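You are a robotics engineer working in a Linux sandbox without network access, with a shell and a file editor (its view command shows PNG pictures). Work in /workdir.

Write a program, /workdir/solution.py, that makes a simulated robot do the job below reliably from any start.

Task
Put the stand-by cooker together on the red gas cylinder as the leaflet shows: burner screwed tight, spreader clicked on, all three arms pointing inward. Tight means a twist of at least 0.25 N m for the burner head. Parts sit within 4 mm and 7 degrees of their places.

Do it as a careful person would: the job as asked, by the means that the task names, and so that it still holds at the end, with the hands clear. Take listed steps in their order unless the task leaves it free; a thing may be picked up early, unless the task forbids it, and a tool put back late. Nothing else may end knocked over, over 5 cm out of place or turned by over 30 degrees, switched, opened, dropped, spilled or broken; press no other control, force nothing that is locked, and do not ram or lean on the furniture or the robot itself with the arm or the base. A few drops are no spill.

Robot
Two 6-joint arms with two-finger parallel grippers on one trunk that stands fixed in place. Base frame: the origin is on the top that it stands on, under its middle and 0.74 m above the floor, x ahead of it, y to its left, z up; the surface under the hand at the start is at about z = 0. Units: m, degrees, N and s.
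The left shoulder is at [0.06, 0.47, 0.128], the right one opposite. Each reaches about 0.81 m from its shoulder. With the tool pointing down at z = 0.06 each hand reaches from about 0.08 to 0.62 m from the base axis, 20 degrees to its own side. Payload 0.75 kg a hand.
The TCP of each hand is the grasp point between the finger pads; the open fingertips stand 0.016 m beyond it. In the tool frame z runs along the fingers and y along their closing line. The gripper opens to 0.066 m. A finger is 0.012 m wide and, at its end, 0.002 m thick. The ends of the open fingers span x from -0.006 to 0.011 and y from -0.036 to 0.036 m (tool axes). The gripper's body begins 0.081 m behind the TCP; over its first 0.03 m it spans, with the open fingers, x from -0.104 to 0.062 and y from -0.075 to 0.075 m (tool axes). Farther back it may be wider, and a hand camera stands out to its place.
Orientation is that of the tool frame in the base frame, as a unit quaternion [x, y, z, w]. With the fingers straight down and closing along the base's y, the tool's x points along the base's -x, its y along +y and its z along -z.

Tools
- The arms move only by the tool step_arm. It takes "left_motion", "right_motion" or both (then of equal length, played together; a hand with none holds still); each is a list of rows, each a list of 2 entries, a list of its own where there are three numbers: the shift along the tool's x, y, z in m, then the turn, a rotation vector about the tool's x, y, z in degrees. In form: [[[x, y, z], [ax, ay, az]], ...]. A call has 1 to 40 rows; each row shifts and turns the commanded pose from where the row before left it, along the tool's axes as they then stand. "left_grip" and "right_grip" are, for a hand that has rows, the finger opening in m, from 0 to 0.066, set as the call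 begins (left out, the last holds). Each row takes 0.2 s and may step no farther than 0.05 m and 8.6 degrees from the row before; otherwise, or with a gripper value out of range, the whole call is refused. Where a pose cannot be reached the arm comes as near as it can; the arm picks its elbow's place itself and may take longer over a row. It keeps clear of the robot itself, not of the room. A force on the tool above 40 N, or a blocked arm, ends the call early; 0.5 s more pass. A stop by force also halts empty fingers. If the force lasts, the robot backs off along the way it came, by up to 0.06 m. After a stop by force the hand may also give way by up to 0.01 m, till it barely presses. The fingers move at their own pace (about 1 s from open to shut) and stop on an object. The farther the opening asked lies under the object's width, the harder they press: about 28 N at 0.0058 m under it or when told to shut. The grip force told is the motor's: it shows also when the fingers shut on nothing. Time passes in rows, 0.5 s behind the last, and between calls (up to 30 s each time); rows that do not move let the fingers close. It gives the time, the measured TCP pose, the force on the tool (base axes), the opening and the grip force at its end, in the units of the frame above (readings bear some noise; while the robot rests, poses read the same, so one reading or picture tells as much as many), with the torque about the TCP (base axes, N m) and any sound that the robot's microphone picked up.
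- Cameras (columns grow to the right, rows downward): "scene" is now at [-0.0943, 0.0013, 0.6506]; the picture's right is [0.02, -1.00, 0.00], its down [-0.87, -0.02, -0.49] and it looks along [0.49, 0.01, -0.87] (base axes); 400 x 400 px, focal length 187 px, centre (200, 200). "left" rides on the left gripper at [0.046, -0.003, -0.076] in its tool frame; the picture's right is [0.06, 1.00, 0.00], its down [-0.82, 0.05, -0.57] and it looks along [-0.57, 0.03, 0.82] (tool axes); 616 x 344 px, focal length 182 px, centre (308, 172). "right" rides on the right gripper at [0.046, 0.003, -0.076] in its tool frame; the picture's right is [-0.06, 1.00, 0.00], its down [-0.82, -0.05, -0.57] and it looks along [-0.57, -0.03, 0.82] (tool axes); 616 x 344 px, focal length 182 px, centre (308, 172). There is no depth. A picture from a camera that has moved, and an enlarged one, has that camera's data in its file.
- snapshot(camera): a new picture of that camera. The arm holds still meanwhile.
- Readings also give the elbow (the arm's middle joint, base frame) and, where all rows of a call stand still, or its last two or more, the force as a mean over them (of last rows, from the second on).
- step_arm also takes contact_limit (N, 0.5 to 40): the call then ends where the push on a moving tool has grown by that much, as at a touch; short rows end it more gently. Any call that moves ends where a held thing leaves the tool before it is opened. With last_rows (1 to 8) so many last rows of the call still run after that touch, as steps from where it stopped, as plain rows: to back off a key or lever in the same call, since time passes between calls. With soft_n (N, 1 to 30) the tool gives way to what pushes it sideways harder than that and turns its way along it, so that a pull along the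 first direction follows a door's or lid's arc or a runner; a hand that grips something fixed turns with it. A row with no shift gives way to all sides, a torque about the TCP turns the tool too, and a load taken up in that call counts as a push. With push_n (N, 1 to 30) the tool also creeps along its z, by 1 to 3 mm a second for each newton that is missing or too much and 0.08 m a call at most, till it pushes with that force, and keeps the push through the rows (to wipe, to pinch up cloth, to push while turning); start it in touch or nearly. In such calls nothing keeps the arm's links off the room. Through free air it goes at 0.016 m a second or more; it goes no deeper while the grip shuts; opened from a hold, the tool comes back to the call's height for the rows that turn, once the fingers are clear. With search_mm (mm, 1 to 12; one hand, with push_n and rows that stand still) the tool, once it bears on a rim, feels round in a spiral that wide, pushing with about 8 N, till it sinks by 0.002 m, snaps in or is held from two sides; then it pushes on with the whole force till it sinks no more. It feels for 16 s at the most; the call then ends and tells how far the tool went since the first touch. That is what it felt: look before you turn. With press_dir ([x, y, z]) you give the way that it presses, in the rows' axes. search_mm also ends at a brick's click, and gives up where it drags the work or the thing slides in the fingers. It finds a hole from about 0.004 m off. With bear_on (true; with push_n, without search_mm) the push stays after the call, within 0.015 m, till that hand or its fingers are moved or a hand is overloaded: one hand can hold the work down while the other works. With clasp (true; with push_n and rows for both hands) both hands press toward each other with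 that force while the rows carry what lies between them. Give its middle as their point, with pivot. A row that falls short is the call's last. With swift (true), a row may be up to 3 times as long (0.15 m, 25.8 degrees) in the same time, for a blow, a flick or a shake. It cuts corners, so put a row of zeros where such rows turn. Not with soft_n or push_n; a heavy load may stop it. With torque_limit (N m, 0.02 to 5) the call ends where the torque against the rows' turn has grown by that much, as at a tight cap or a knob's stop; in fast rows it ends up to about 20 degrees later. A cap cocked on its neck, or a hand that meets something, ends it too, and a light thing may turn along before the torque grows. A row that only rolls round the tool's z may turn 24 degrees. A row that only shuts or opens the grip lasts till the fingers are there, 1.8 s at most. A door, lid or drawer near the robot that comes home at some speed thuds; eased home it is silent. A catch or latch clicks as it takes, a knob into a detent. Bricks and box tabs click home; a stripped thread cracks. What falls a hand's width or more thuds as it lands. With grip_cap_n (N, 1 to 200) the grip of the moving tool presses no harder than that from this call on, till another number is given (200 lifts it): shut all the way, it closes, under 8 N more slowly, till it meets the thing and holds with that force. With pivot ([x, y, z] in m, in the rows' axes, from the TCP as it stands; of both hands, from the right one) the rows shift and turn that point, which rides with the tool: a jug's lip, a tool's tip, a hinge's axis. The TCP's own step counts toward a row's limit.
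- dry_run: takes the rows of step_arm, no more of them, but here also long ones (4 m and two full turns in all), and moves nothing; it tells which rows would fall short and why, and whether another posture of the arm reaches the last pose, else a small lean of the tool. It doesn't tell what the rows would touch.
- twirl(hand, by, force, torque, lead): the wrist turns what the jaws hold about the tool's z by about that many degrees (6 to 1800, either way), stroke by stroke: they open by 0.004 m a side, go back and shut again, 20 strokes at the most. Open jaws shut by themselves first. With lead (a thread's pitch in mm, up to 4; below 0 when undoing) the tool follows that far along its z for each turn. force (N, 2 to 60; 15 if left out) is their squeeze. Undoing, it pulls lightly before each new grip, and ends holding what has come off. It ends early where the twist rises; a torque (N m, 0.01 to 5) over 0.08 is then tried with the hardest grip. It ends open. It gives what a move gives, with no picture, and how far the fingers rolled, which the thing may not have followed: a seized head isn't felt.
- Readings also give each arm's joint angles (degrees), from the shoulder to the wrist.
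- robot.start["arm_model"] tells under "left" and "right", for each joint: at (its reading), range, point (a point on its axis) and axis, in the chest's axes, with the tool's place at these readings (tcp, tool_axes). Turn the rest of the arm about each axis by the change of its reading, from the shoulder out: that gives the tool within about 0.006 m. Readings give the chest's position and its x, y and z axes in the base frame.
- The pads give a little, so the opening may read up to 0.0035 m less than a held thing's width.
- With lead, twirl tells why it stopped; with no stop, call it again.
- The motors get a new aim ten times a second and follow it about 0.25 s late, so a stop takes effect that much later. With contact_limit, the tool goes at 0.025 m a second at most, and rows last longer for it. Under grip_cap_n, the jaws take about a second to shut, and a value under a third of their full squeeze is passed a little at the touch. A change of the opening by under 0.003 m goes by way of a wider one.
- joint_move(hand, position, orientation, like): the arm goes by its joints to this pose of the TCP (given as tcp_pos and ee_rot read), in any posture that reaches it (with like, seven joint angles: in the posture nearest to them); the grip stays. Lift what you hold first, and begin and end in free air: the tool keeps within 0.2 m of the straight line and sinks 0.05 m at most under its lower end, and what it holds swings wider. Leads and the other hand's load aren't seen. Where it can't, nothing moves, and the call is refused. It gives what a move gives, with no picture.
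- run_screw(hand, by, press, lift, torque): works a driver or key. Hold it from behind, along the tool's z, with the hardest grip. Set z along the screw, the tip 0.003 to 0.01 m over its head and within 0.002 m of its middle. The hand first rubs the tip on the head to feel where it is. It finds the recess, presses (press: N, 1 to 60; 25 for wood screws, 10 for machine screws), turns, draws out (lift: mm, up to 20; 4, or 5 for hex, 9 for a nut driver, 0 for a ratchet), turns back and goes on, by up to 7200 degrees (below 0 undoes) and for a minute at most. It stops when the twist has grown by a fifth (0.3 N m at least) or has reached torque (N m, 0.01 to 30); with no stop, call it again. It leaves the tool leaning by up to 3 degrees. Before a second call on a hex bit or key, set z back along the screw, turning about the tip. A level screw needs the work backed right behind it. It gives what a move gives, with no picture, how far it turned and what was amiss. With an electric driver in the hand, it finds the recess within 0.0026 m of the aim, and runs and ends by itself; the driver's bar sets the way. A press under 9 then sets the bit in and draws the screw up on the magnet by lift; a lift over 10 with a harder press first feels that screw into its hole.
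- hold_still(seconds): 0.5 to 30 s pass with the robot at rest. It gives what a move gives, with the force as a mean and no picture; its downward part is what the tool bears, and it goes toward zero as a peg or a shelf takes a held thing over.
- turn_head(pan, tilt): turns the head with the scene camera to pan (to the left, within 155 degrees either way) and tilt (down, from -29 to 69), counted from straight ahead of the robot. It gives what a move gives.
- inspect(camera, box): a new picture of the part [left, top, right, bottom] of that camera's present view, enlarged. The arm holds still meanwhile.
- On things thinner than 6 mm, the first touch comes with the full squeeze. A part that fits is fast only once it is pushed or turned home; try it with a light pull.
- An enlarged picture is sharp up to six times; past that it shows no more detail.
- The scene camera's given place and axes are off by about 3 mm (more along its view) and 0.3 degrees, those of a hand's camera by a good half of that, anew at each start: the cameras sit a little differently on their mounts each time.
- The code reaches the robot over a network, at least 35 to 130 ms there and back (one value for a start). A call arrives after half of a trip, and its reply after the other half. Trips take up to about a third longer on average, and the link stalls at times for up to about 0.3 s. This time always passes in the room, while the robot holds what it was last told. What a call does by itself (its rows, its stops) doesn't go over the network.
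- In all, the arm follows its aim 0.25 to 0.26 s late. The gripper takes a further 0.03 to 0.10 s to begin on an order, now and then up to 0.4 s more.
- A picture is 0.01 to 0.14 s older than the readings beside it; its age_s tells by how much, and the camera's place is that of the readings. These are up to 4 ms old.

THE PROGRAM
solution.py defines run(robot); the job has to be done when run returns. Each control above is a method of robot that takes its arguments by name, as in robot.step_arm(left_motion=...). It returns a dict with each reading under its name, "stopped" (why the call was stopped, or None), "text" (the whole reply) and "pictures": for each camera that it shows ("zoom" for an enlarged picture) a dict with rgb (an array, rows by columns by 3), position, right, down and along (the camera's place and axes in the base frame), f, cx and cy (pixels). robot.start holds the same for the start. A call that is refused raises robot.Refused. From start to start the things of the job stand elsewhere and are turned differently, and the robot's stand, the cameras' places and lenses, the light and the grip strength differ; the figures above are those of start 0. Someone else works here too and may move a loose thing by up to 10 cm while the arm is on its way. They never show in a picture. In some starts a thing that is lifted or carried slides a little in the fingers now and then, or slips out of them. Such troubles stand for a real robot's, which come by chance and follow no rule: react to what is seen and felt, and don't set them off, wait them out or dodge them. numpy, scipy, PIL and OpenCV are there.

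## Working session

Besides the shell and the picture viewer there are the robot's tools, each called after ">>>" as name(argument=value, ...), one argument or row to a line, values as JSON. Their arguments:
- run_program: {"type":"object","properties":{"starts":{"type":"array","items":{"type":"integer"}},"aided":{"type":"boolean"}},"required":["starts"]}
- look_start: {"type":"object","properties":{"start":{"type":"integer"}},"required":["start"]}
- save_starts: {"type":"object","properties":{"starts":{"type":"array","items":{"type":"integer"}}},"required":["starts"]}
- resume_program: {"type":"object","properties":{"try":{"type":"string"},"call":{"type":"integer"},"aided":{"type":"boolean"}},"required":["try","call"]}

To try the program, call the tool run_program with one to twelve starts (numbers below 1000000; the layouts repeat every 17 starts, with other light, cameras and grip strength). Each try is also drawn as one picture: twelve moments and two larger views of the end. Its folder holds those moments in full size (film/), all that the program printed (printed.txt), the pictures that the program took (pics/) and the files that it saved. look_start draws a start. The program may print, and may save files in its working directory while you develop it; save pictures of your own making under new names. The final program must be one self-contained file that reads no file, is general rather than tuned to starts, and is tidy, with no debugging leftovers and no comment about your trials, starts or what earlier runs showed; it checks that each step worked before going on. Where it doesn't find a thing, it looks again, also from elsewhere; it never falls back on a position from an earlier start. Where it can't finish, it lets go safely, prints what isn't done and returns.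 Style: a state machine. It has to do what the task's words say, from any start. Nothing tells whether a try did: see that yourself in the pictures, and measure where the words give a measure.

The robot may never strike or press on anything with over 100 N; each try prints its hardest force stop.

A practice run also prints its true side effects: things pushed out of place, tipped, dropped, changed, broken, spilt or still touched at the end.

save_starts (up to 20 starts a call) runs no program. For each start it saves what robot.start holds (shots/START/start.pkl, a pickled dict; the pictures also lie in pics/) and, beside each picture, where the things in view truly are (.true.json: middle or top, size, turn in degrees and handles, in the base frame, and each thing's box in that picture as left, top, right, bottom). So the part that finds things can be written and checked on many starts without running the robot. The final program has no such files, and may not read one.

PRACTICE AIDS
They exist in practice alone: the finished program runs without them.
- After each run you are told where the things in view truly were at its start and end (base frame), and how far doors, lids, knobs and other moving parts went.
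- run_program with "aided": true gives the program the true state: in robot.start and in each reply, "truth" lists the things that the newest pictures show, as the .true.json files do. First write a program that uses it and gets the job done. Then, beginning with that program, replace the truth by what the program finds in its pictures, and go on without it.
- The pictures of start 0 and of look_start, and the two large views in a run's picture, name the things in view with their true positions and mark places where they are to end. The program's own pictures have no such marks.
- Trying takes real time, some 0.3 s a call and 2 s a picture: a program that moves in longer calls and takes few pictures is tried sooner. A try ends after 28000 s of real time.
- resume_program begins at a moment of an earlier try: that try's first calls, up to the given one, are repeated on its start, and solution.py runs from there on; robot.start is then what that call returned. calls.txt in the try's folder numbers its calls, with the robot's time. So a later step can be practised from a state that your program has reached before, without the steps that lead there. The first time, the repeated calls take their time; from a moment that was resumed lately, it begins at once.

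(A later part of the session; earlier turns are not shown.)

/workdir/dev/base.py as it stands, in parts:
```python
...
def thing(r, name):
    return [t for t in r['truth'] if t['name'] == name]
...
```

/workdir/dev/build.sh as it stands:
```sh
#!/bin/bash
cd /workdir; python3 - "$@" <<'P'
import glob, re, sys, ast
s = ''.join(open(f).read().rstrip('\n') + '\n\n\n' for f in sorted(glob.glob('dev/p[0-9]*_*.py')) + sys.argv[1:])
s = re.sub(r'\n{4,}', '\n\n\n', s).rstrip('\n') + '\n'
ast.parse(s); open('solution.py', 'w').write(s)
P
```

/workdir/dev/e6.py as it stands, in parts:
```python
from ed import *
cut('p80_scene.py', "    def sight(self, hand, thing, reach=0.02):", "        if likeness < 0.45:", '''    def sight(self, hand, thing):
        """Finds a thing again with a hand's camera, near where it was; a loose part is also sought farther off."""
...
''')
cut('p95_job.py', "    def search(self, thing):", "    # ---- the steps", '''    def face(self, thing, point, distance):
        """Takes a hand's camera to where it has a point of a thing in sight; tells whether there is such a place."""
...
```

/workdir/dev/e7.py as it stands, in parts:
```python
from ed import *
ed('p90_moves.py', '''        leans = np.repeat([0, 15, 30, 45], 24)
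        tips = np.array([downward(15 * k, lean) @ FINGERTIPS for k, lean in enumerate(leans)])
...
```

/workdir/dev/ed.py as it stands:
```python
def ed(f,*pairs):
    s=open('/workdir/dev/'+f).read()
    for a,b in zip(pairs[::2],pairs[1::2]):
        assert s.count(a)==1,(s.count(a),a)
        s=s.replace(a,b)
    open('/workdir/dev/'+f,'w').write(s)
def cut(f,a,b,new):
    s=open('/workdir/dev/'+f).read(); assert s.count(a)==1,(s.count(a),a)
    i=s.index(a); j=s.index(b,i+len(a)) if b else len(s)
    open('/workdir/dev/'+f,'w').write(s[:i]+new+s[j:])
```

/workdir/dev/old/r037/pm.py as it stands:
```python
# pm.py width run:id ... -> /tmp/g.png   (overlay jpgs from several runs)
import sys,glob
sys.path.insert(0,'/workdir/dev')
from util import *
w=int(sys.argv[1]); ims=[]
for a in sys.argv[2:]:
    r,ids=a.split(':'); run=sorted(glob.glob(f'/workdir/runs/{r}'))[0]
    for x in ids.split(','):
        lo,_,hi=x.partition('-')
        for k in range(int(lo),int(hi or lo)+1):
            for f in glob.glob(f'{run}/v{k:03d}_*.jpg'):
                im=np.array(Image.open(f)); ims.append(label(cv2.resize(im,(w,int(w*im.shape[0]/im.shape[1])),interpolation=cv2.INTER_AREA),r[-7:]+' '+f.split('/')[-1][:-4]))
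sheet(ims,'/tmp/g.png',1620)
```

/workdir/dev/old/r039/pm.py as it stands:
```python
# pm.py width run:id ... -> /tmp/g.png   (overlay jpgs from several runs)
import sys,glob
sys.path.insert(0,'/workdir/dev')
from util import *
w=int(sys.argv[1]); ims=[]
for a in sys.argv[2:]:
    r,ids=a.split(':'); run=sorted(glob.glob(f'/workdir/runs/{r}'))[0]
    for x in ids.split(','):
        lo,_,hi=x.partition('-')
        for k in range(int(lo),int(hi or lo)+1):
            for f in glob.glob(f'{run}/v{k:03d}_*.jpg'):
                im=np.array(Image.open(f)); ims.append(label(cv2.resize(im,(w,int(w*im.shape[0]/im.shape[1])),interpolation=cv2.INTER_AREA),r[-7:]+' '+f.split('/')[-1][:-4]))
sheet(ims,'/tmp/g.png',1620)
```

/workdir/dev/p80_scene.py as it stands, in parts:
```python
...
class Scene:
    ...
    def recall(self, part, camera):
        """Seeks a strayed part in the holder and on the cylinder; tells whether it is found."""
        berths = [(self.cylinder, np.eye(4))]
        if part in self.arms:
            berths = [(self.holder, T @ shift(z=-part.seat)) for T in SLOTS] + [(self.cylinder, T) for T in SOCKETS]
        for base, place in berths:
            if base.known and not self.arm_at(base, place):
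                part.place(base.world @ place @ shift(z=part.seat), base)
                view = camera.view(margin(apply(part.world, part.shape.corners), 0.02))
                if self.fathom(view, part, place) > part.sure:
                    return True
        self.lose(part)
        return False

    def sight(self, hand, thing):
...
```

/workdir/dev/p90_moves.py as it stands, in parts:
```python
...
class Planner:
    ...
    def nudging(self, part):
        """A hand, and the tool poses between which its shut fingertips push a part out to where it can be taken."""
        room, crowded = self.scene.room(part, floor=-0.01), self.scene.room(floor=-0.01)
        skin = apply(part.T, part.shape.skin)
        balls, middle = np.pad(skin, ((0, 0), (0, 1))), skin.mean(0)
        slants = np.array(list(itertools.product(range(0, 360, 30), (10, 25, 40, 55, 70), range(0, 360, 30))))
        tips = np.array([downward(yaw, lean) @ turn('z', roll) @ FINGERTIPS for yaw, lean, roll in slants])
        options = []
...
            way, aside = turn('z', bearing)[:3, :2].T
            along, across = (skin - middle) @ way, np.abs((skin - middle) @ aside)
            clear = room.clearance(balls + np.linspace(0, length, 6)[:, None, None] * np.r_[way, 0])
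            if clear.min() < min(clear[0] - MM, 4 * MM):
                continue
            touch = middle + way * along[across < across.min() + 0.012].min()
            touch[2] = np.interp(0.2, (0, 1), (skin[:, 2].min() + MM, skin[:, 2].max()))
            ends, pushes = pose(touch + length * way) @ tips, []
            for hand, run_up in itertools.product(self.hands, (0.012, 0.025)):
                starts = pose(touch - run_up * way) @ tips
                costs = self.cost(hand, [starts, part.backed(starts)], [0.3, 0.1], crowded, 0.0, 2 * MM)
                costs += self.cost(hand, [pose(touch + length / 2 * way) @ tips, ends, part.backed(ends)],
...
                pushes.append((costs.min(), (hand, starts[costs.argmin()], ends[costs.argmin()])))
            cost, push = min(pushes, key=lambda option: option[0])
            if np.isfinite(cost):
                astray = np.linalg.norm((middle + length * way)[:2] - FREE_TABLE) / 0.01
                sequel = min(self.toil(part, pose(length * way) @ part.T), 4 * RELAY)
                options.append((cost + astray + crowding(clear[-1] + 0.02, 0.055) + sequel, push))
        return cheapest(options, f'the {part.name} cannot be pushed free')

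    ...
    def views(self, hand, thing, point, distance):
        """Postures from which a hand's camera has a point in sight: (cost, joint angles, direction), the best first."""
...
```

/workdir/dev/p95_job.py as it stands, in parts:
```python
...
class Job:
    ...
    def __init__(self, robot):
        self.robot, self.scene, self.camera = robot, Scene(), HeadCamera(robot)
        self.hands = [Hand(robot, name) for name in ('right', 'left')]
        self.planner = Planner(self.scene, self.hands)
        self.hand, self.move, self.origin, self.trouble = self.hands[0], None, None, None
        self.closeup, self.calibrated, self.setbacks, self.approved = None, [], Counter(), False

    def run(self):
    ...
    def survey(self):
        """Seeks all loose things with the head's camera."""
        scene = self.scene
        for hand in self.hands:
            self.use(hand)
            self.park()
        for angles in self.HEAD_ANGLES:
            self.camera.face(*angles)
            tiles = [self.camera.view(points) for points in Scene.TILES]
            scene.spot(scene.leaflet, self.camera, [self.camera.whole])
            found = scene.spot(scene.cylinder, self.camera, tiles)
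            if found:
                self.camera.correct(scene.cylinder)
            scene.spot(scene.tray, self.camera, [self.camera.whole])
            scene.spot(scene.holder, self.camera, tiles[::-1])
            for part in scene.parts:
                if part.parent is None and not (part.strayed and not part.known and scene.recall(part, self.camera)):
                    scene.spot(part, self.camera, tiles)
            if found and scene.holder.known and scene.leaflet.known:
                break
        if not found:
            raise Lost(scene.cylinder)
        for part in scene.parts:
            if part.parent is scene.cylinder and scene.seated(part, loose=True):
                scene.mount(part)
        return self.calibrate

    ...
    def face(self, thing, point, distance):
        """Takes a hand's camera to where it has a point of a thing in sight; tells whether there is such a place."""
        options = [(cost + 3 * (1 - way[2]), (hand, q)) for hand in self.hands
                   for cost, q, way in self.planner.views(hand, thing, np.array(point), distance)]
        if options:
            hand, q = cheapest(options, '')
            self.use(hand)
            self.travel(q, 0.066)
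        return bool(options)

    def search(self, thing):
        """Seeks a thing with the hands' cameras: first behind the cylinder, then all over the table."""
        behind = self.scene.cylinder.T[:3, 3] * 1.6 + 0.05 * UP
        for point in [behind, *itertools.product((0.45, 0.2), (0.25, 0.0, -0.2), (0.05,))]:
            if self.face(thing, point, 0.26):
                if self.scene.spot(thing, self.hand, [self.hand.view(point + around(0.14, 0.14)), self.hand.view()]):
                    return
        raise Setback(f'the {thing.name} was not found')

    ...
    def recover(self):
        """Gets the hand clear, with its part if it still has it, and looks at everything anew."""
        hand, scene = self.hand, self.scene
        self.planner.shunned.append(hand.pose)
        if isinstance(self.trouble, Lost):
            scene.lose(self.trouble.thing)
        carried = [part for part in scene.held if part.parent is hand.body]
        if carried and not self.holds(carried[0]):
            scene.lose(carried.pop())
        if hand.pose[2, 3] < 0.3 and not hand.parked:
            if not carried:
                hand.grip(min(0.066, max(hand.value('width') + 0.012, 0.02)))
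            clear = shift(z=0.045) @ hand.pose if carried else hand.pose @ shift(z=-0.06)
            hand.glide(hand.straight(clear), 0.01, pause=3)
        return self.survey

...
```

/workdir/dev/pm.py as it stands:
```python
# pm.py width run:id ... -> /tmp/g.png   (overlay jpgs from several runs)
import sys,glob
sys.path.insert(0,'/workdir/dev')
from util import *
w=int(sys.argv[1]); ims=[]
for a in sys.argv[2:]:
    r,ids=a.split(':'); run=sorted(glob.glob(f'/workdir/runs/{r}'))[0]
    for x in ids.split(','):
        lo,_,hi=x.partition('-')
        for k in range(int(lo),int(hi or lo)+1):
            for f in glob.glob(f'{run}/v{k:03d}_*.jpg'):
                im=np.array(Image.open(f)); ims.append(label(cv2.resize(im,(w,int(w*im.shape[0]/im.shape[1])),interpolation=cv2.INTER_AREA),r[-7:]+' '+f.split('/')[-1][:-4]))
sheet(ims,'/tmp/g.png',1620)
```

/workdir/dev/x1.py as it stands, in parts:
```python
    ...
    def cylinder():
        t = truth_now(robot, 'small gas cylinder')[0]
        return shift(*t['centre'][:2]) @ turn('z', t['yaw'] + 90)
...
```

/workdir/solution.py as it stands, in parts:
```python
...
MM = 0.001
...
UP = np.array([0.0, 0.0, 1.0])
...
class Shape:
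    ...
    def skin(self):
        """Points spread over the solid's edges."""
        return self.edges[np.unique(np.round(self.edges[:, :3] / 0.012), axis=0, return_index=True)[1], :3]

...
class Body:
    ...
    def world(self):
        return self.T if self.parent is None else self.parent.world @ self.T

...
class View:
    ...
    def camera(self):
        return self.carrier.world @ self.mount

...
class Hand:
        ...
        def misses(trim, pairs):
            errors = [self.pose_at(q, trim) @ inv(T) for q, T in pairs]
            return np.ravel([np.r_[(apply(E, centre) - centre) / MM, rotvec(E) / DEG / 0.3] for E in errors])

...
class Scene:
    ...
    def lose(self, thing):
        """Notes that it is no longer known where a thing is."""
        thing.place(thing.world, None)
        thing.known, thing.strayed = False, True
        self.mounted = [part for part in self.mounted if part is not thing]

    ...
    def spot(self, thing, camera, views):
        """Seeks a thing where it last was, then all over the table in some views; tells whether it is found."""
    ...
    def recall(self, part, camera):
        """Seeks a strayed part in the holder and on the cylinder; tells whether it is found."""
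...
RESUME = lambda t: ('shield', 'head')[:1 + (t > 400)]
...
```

View /workdir/runs/049_start402/film.png

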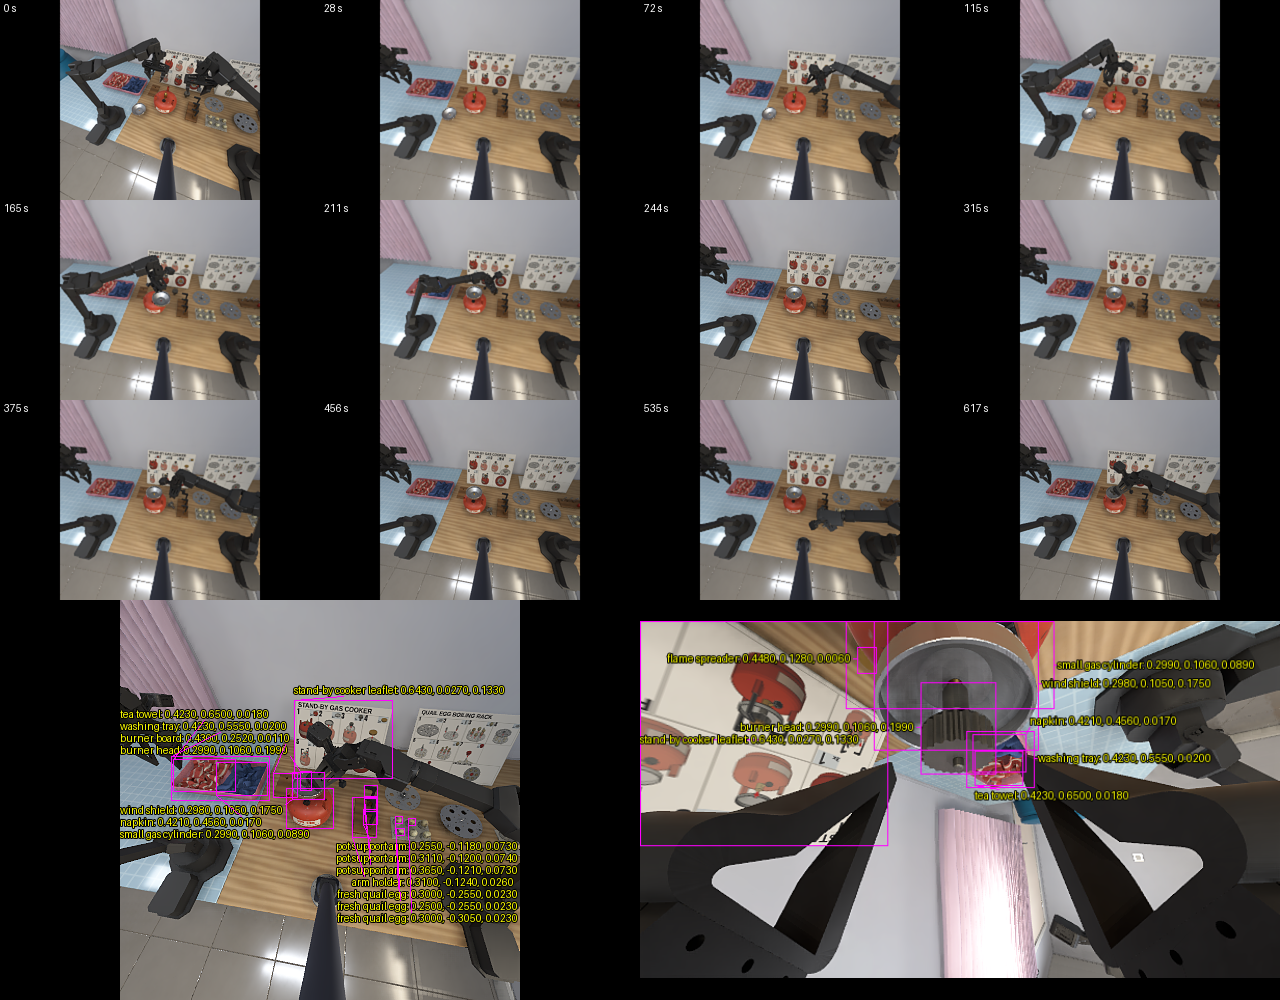

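```bash
cd /workdir; grep -n "^== \|^!!\|sight\|gauge" runs/042_start404/log.txt | grep -B12 -A3 "v160" | cut -c1-190; grep -A4 "^== carry" runs/042_start404/log.txt | grep sweep | tail -3 | cut -c1-150; python3 dev/pm.py 800 042_start404:159-160
```

```text
1207:  gauge 0.89 [-1.4 -0.1 -1.  -0.4  2.1  0.2] -> [-1.5 -0.1 -1.  -0.4  2.1  0.2] v136
1235:  gauge 0.89 [-1.3 -0.1 -1.  -0.4  2.1  0.3] -> [-1.4 -0.1 -1.  -0.5  2.2  0.2] v141
1266:  gauge 0.91 [-1.3 -0.1 -0.9 -0.4  2.2  0.2] -> [-1.4 -0.1 -1.  -0.4  2.5  0.3] v145
1295:  gauge 0.91 [-1.2 -0.1 -0.9 -0.5  2.5  0.3] -> [-1.4 -0.1 -0.9 -0.5  2.7  0.3] v149
1339:  gauge 0.92 [-1.1 -0.1 -0.8 -0.5  2.8  0.3] -> [-1.4 -0.1 -0.8 -0.5  3.   0.3] v154
1381:  gauge 0.9 [-1.5 -0.1 -0.7 -0.5  3.1  0.2] -> [-1.5 -0.1 -0.8 -0.5  3.3  0.2] v159
1382:!! mate Setback('the pot support arm would not go in')
1383:== recover #720 t=1614 real=4303
1386:== survey #721 t=1620 real=4308
1408:== calibrate #736 t=1625 real=4431
1415:== choose #736 t=1625 real=4431
1416:== carry #736 t=1625 real=4431
1420:  sight cylinder [341.1 106.6   0.   -1.    1.1  -1.6] moved [0. 0. 0.] v160
1421:!! carry Lost('the cylinder is not where it was')
1422:== recover #738 t=1690 real=4440
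1425:== survey #739 t=1694 real=4444
     sweep 1x2205 1.5s [(0.42, [343.0, 107.0, -1.0]), (0.38, [344.0, 106.0, -2.0]), (0.37, [342.0, 113.0, -3.0])]
     sweep 1x2205 2.0s [(0.43, [345.0, 104.0, -1.0]), (0.42, [342.0, 106.0, -1.0]), (0.37, [339.0, 109.0, -3.0])]
     sweep 1x2205 1.8s [(0.42, [343.0, 106.0, -2.0]), (0.38, [340.0, 110.0, -2.0]), (0.38, [344.0, 110.0, -3.0])]
```

View /tmp/g.png

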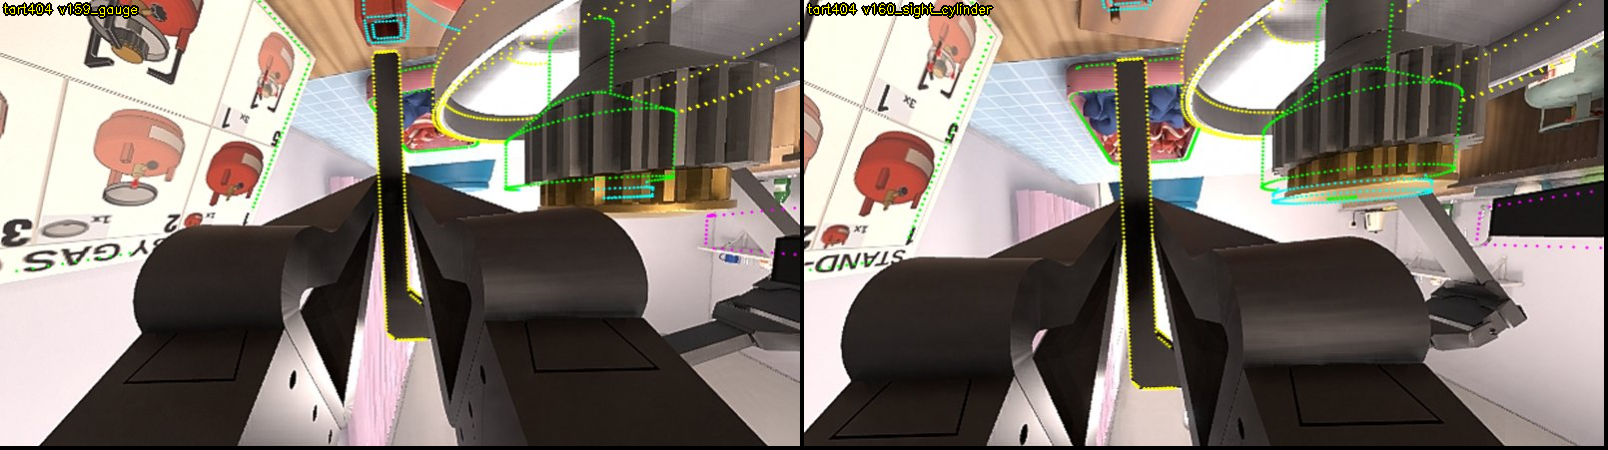

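```bash
cd /workdir/dev; cat > e8.py <<'E'
from ed import *
ed('p95_job.py', '''        self.closeup, self.calibrated, self.setbacks, self.approved = None, [], Counter(), False
''', '''        self.closeup, self.calibrated, self.approved = None, [], False
        self.setbacks, self.misses = Counter(), Counter()  # of each step; how often a thing was not where it seemed
''', '''        """Seeks all loose things with the head's camera."""
''', '''        """Seeks all loose things with the head's camera; a part that was missed twice is left to the hands' cameras."""
''', '''                if part.parent is None and not (part.strayed and not part.known and scene.recall(part, self.camera)):
                    scene.spot(part, self.camera, tiles)
''', '''                if part.parent is None and part.strayed and not part.known:
                    scene.recall(part, self.camera)
                if part.parent is None and self.misses[part] < 2:
                    scene.spot(part, self.camera, tiles)
''', '''        """Seeks a thing with the hands' cameras: first behind the cylinder, then all over the table."""
        behind = self.scene.cylinder.T[:3, 3] * 1.6 + 0.05 * UP
        for point in [behind, *itertools.product((0.45, 0.2), (0.25, 0.0, -0.2), (0.05,))]:
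''', '''        """Seeks a thing with the hands' cameras: where it was lost, behind the cylinder, then all over the table."""
        self.misses[thing] = 0
        likely = [thing.world[:2, 3]] * thing.strayed + [self.scene.cylinder.T[:2, 3] * 1.6]
        for x, y in [*likely, *itertools.product((0.45, 0.2), (0.25, 0.0, -0.2))]:
            point = np.array([x, y, 0.05])
''', "self.planner.views(hand, thing, np.array(point), distance)", "self.planner.views(hand, thing, point, distance)",
'''            scene.lose(self.trouble.thing)
''', '''            scene.lose(self.trouble.thing)
            self.misses[self.trouble.thing] += 1
''')
ed('p90_moves.py', "np.interp(0.2, (0, 1), (skin[:, 2].min() + MM, skin[:, 2].max()))", "skin[:, 2].min() + MM + 0.2 * np.ptp(skin[:, 2])")
E
python3 e8.py; cd ..; dev/build.sh; awk 'length>120' solution.py; python3 -m pyflakes solution.py 2>&1 | head; python3 -c "import ast;ast.parse(open('solution.py').read())"; diff dev/old/clean_after041.py solution.py; cd dev; python3 t_nudge2.py
```

```text
python3.13: No module named pyflakes
1345a1346,1355
> class Wedged(Setback):
>     """A loose part lies where no hand can take it."""
> 
>     remedy = 'nudge'
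> 
>     def __init__(self, part):
>         super().__init__(f'no hand can take the {part.name} where it lies')
>         self.part = part
> 
> 
1408a1419
>         height = np.clip(apply(thing.rests[0], shape.middle)[2], 0.015, 0.026)
1411c1422
<             return room.clearance((np.pad(places[:, :2], ((0, 0), (0, 2))) + [0, 0, 0.015, 0])[:, None]) > 0.012
---
>             return room.clearance((np.pad(places[:, :2], ((0, 0), (0, 2))) + [0, 0, height, 0])[:, None]) > 0.012
1457,1464c1468,1480
<     def sight(self, hand, thing, reach=0.02):
<         """Finds a thing again with a hand's camera, near where it was."""
<         view = hand.view(margin(apply(thing.world, thing.shape.corners), reach))
<         results = sweep(view, self.whole(thing), thing.stances, around(reach, 0.002, 0.008), 0.002,
<                         (3, thing.sway), self.cast(view, self.family(thing)), 8)
<         tilts = [min(angle(guess.T[:3, 2], thing.T[:3, 2]), 25) for _, guess in results]
<         likeness, guess = best((likeness * thing.credit(view, guess.T) - tilt / 600, guess)
<                                for (likeness, guess), tilt in zip(results, tilts))
---
>     def sight(self, hand, thing):
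>         """Finds a thing again with a hand's camera, near where it was; a loose part is also sought farther off."""
>         shape, found = self.whole(thing), []
>         for farther, handicap in [(0.0, 0.0), (0.04, 0.1)][:1 + (thing in self.parts)]:
>             view = hand.view(margin(apply(thing.world, thing.shape.corners), 0.02 + farther))
>             for offset in around(farther, 0.04):
>                 for likeness, guess in sweep(view, shape, thing.stances, offset + around(0.02, 0.002, 0.008), 0.002,
>                                              (3, thing.sway), self.cast(view, self.family(thing)), 8):
>                     tilt = min(angle(guess.T[:3, 2], thing.T[:3, 2]), 25)
>                     found.append((likeness * thing.credit(view, guess.T) - tilt / 600 - handicap, guess))
>             if best(found)[0] > thing.sure + thing.lead:
>                 break
>         likeness, guess = best(found)
1572a1589,1590
> FINGERTIPS = shift(-0.003, 0, -0.0165)  # the tool's pose, counted from the end of the shut fingers
> FREE_TABLE = np.array([0.2, 0.05])  # the middle of the strip of table right before the robot
1624a1643,1646
>     def toil(self, part, T):
>         """The cost of the best move for a part that stands or lies at T."""
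>         return min(cost for cost, _ in self.moves(part, T))
> 
1626c1648,1681
<         return cheapest(self.moves(part, part.world), f'no hand can take the {part.name}')
---
>         options = self.moves(part, part.world)
>         if part.parent is None and all(np.isinf(cost) for cost, _ in options):
>             raise Wedged(part)
>         return cheapest(options, f'no hand can take the {part.name}')
> 
>     def nudging(self, part):
>         """A hand, and the tool poses between which its shut fingertips push a part out to where it can be taken."""
>         room, crowded = self.scene.room(part, floor=-0.01), self.scene.room(floor=-0.01)
>         skin = apply(part.T, part.shape.skin)
>         balls, middle = np.pad(skin, ((0, 0), (0, 1))), skin.mean(0)
>         slants = np.array(list(itertools.product(range(0, 360, 30), (10, 25, 40, 55, 70), range(0, 360, 30))))
>         tips = np.array([downward(yaw, lean) @ turn('z', roll) @ FINGERTIPS for yaw, lean, roll in slants])
>         options = []
>         for bearing, length in itertools.product(range(0, 360, 30), (0.02, 0.04, 0.08)):
>             way, aside = turn('z', bearing)[:3, :2].T
>             along, across = (skin - middle) @ way, np.abs((skin - middle) @ aside)
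>             clear = room.clearance(balls + np.linspace(0, length, 6)[:, None, None] * np.r_[way, 0])
>             if clear.min() < min(clear[0] - MM, 4 * MM):
>                 continue
>             touch = middle + way * along[across < across.min() + 0.012].min()
>             touch[2] = skin[:, 2].min() + MM + 0.2 * np.ptp(skin[:, 2])
>             ends, pushes = pose(touch + length * way) @ tips, []
>             for hand, run_up in itertools.product(self.hands, (0.012, 0.025)):
>                 starts = pose(touch - run_up * way) @ tips
>                 costs = self.cost(hand, [starts, part.backed(starts)], [0.3, 0.1], crowded, 0.0, 2 * MM)
>                 costs += self.cost(hand, [pose(touch + length / 2 * way) @ tips, ends, part.backed(ends)],
>                                    [0.1, 0.3, 0.1], room, 0.0) + (slants[:, 1] / 30) ** 2
>                 pushes.append((costs.min(), (hand, starts[costs.argmin()], ends[costs.argmin()])))
>             cost, push = min(pushes, key=lambda option: option[0])
>             if np.isfinite(cost):
>                 astray = np.linalg.norm((middle + length * way)[:2] - FREE_TABLE) / 0.01
>                 sequel = min(self.toil(part, pose(length * way) @ part.T), 4 * RELAY)
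>                 options.append((cost + astray + crowding(clear[-1] + 0.02, 0.055) + sequel, push))
>         return cheapest(options, f'the {part.name} cannot be pushed free')
1642,1643c1697
<         grasps = np.array([shift(z=part.crown) @ downward(15 * k, lean) @ shift(-0.003, 0, -0.0165)
<                            for k, lean in enumerate(leans)])
---
>         grasps = np.array([shift(z=part.crown) @ downward(15 * k, lean) @ FINGERTIPS for k, lean in enumerate(leans)])
1667,1668c1721,1722
<         places = [shift(0.2 + x, 0.05 + y, 0.002) for x, y in grid((0.08, 0.04), (0.2, 0.04))]
<         places += [shift(0.2 + x, 0.13 + y, 0.03) for x, y in grid((0.08, 0.04), (0.16, 0.04))]  # for a level hand
---
>         places = [shift(x, y, 0.002) for x, y in FREE_TABLE + grid((0.08, 0.04), (0.2, 0.04))]
>         places += [shift(x, y + 0.08, 0.03) for x, y in FREE_TABLE + grid((0.08, 0.04), (0.16, 0.04))]  # hand level
1683,1684c1737
<         sequels = [min(4 * RELAY, *(cost for cost, _ in self.moves(part, part.settled(tools[k] @ part.T))))
<                    for k in unlike]
---
>         sequels = [min(self.toil(part, part.settled(tools[k] @ part.T)), 4 * RELAY) for k in unlike]
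1771c1824,1825
<         self.closeup, self.calibrated, self.setbacks, self.approved = None, [], Counter(), False
---
>         self.closeup, self.calibrated, self.approved = None, [], False
>         self.setbacks, self.misses = Counter(), Counter()  # of each step; how often a thing was not where it seemed
1842c1896
<         """Seeks all loose things with the head's camera."""
---
>         """Seeks all loose things with the head's camera; a part that was missed twice is left to the hands' cameras."""
1857c1911,1913
<                 if part.parent is None and not (part.strayed and not part.known and scene.recall(part, self.camera)):
---
>                 if part.parent is None and part.strayed and not part.known:
>                     scene.recall(part, self.camera)
>                 if part.parent is None and self.misses[part] < 2:
1886a1943,1952
>     def face(self, thing, point, distance):
>         """Takes a hand's camera to where it has a point of a thing in sight; tells whether there is such a place."""
>         options = [(cost + 3 * (1 - way[2]), (hand, q)) for hand in self.hands
>                    for cost, q, way in self.planner.views(hand, thing, point, distance)]
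>         if options:
>             hand, q = cheapest(options, '')
>             self.use(hand)
>             self.travel(q, 0.066)
>         return bool(options)
> 
1888,1897c1954,1960
<         """Seeks a thing with the hands' cameras: first behind the cylinder, then all over the table."""
<         behind = self.scene.cylinder.T[:3, 3] * 1.6 + 0.05 * UP
<         for point in [behind, *itertools.product((0.45, 0.2), (0.25, 0.0, -0.2), (0.05,))]:
<             options = [(cost + 3 * (1 - way[2]), (hand, q)) for hand in self.hands
<                        for cost, q, way in self.planner.views(hand, thing, np.array(point), 0.26)]
<             if options:
<                 hand, q = cheapest(options, '')
<                 self.use(hand)
<                 self.travel(q)
<                 if self.scene.spot(thing, hand, [hand.view(point + around(0.14, 0.14)), hand.view()]):
---
>         """Seeks a thing with the hands' cameras: where it was lost, behind the cylinder, then all over the table."""
>         self.misses[thing] = 0
>         likely = [thing.world[:2, 3]] * thing.strayed + [self.scene.cylinder.T[:2, 3] * 1.6]
>         for x, y in [*likely, *itertools.product((0.45, 0.2), (0.25, 0.0, -0.2))]:
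>             point = np.array([x, y, 0.05])
>             if self.face(thing, point, 0.26):
>                 if self.scene.spot(thing, self.hand, [self.hand.view(point + around(0.14, 0.14)), self.hand.view()]):
1927c1990
<         if gap(planned, part.poised)[1] > 12:
---
>         if np.greater(gap(planned, part.poised), (0.03, 12)).any():
2144a2208,2224
>     def nudge(self):
>         """Looks from close by at a part that no hand can take, and pushes it free with the fingertips."""
>         part = self.trouble.part
>         if not any(self.face(part, apply(part.T, part.shape.middle), distance) for distance in (0.2, 0.26, 0.32)):
>             raise Lost(part)
>         self.scene.sight(self.hand, part)
>         if np.isfinite(self.planner.toil(part, part.T)):
>             return self.choose
>         hand, start, end = self.planner.nudging(part)
>         self.use(hand)
>         hand.grip(0)
>         self.travel(hand.joints_near(part.backed(start)))
>         self.scene.lose(part)
>         for tool, stride in ((start, 0.006), (end, 0.004), (part.backed(between(end, start, 0.2)), 0.008)):
>             hand.line(tool, stride)
>         return self.survey
> 
2242a2323
>             self.misses[self.trouble.thing] += 1
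  leaflet True [0.568  0.2022] 4.0
views[4, 21, 20] push l L10 [40. 69.] z12 e48 r7 p88 RELAY 25.3 left L34 18s
  leaflet True [0.5499 0.0291] -1.0
views[12, 38, 34] push r L25 [-10. -17.] z9 e58 r25 p80 OK 10.3 right L36 17s
  leaflet True [0.5499 0.0291] -1.0
OK 4.5 right L30 1s
```

```bash
cd /workdir/dev; cat > e9.py <<'E'
from ed import *
ed('p80_scene.py', '''"""Seeks a strayed part in the holder and on the cylinder; tells whether it is found."""''', '''"""Seeks a strayed part in the holder and on the cylinder."""''',
'''                    return True
        self.lose(part)
        return False
''', '''                    return
        self.lose(part)
''')
E
python3 e9.py; cd ..; dev/build.sh; awk 'length>120' solution.py; grep -c "dev only\|dev logging\|RESUME" solution.py; cp solution.py dev/old/clean_after049.py; mkdir -p dev/old/r049; cp dev/p*_*.py dev/old/r049/; wc -l solution.py
```

```text
0
2341 solution.py
```

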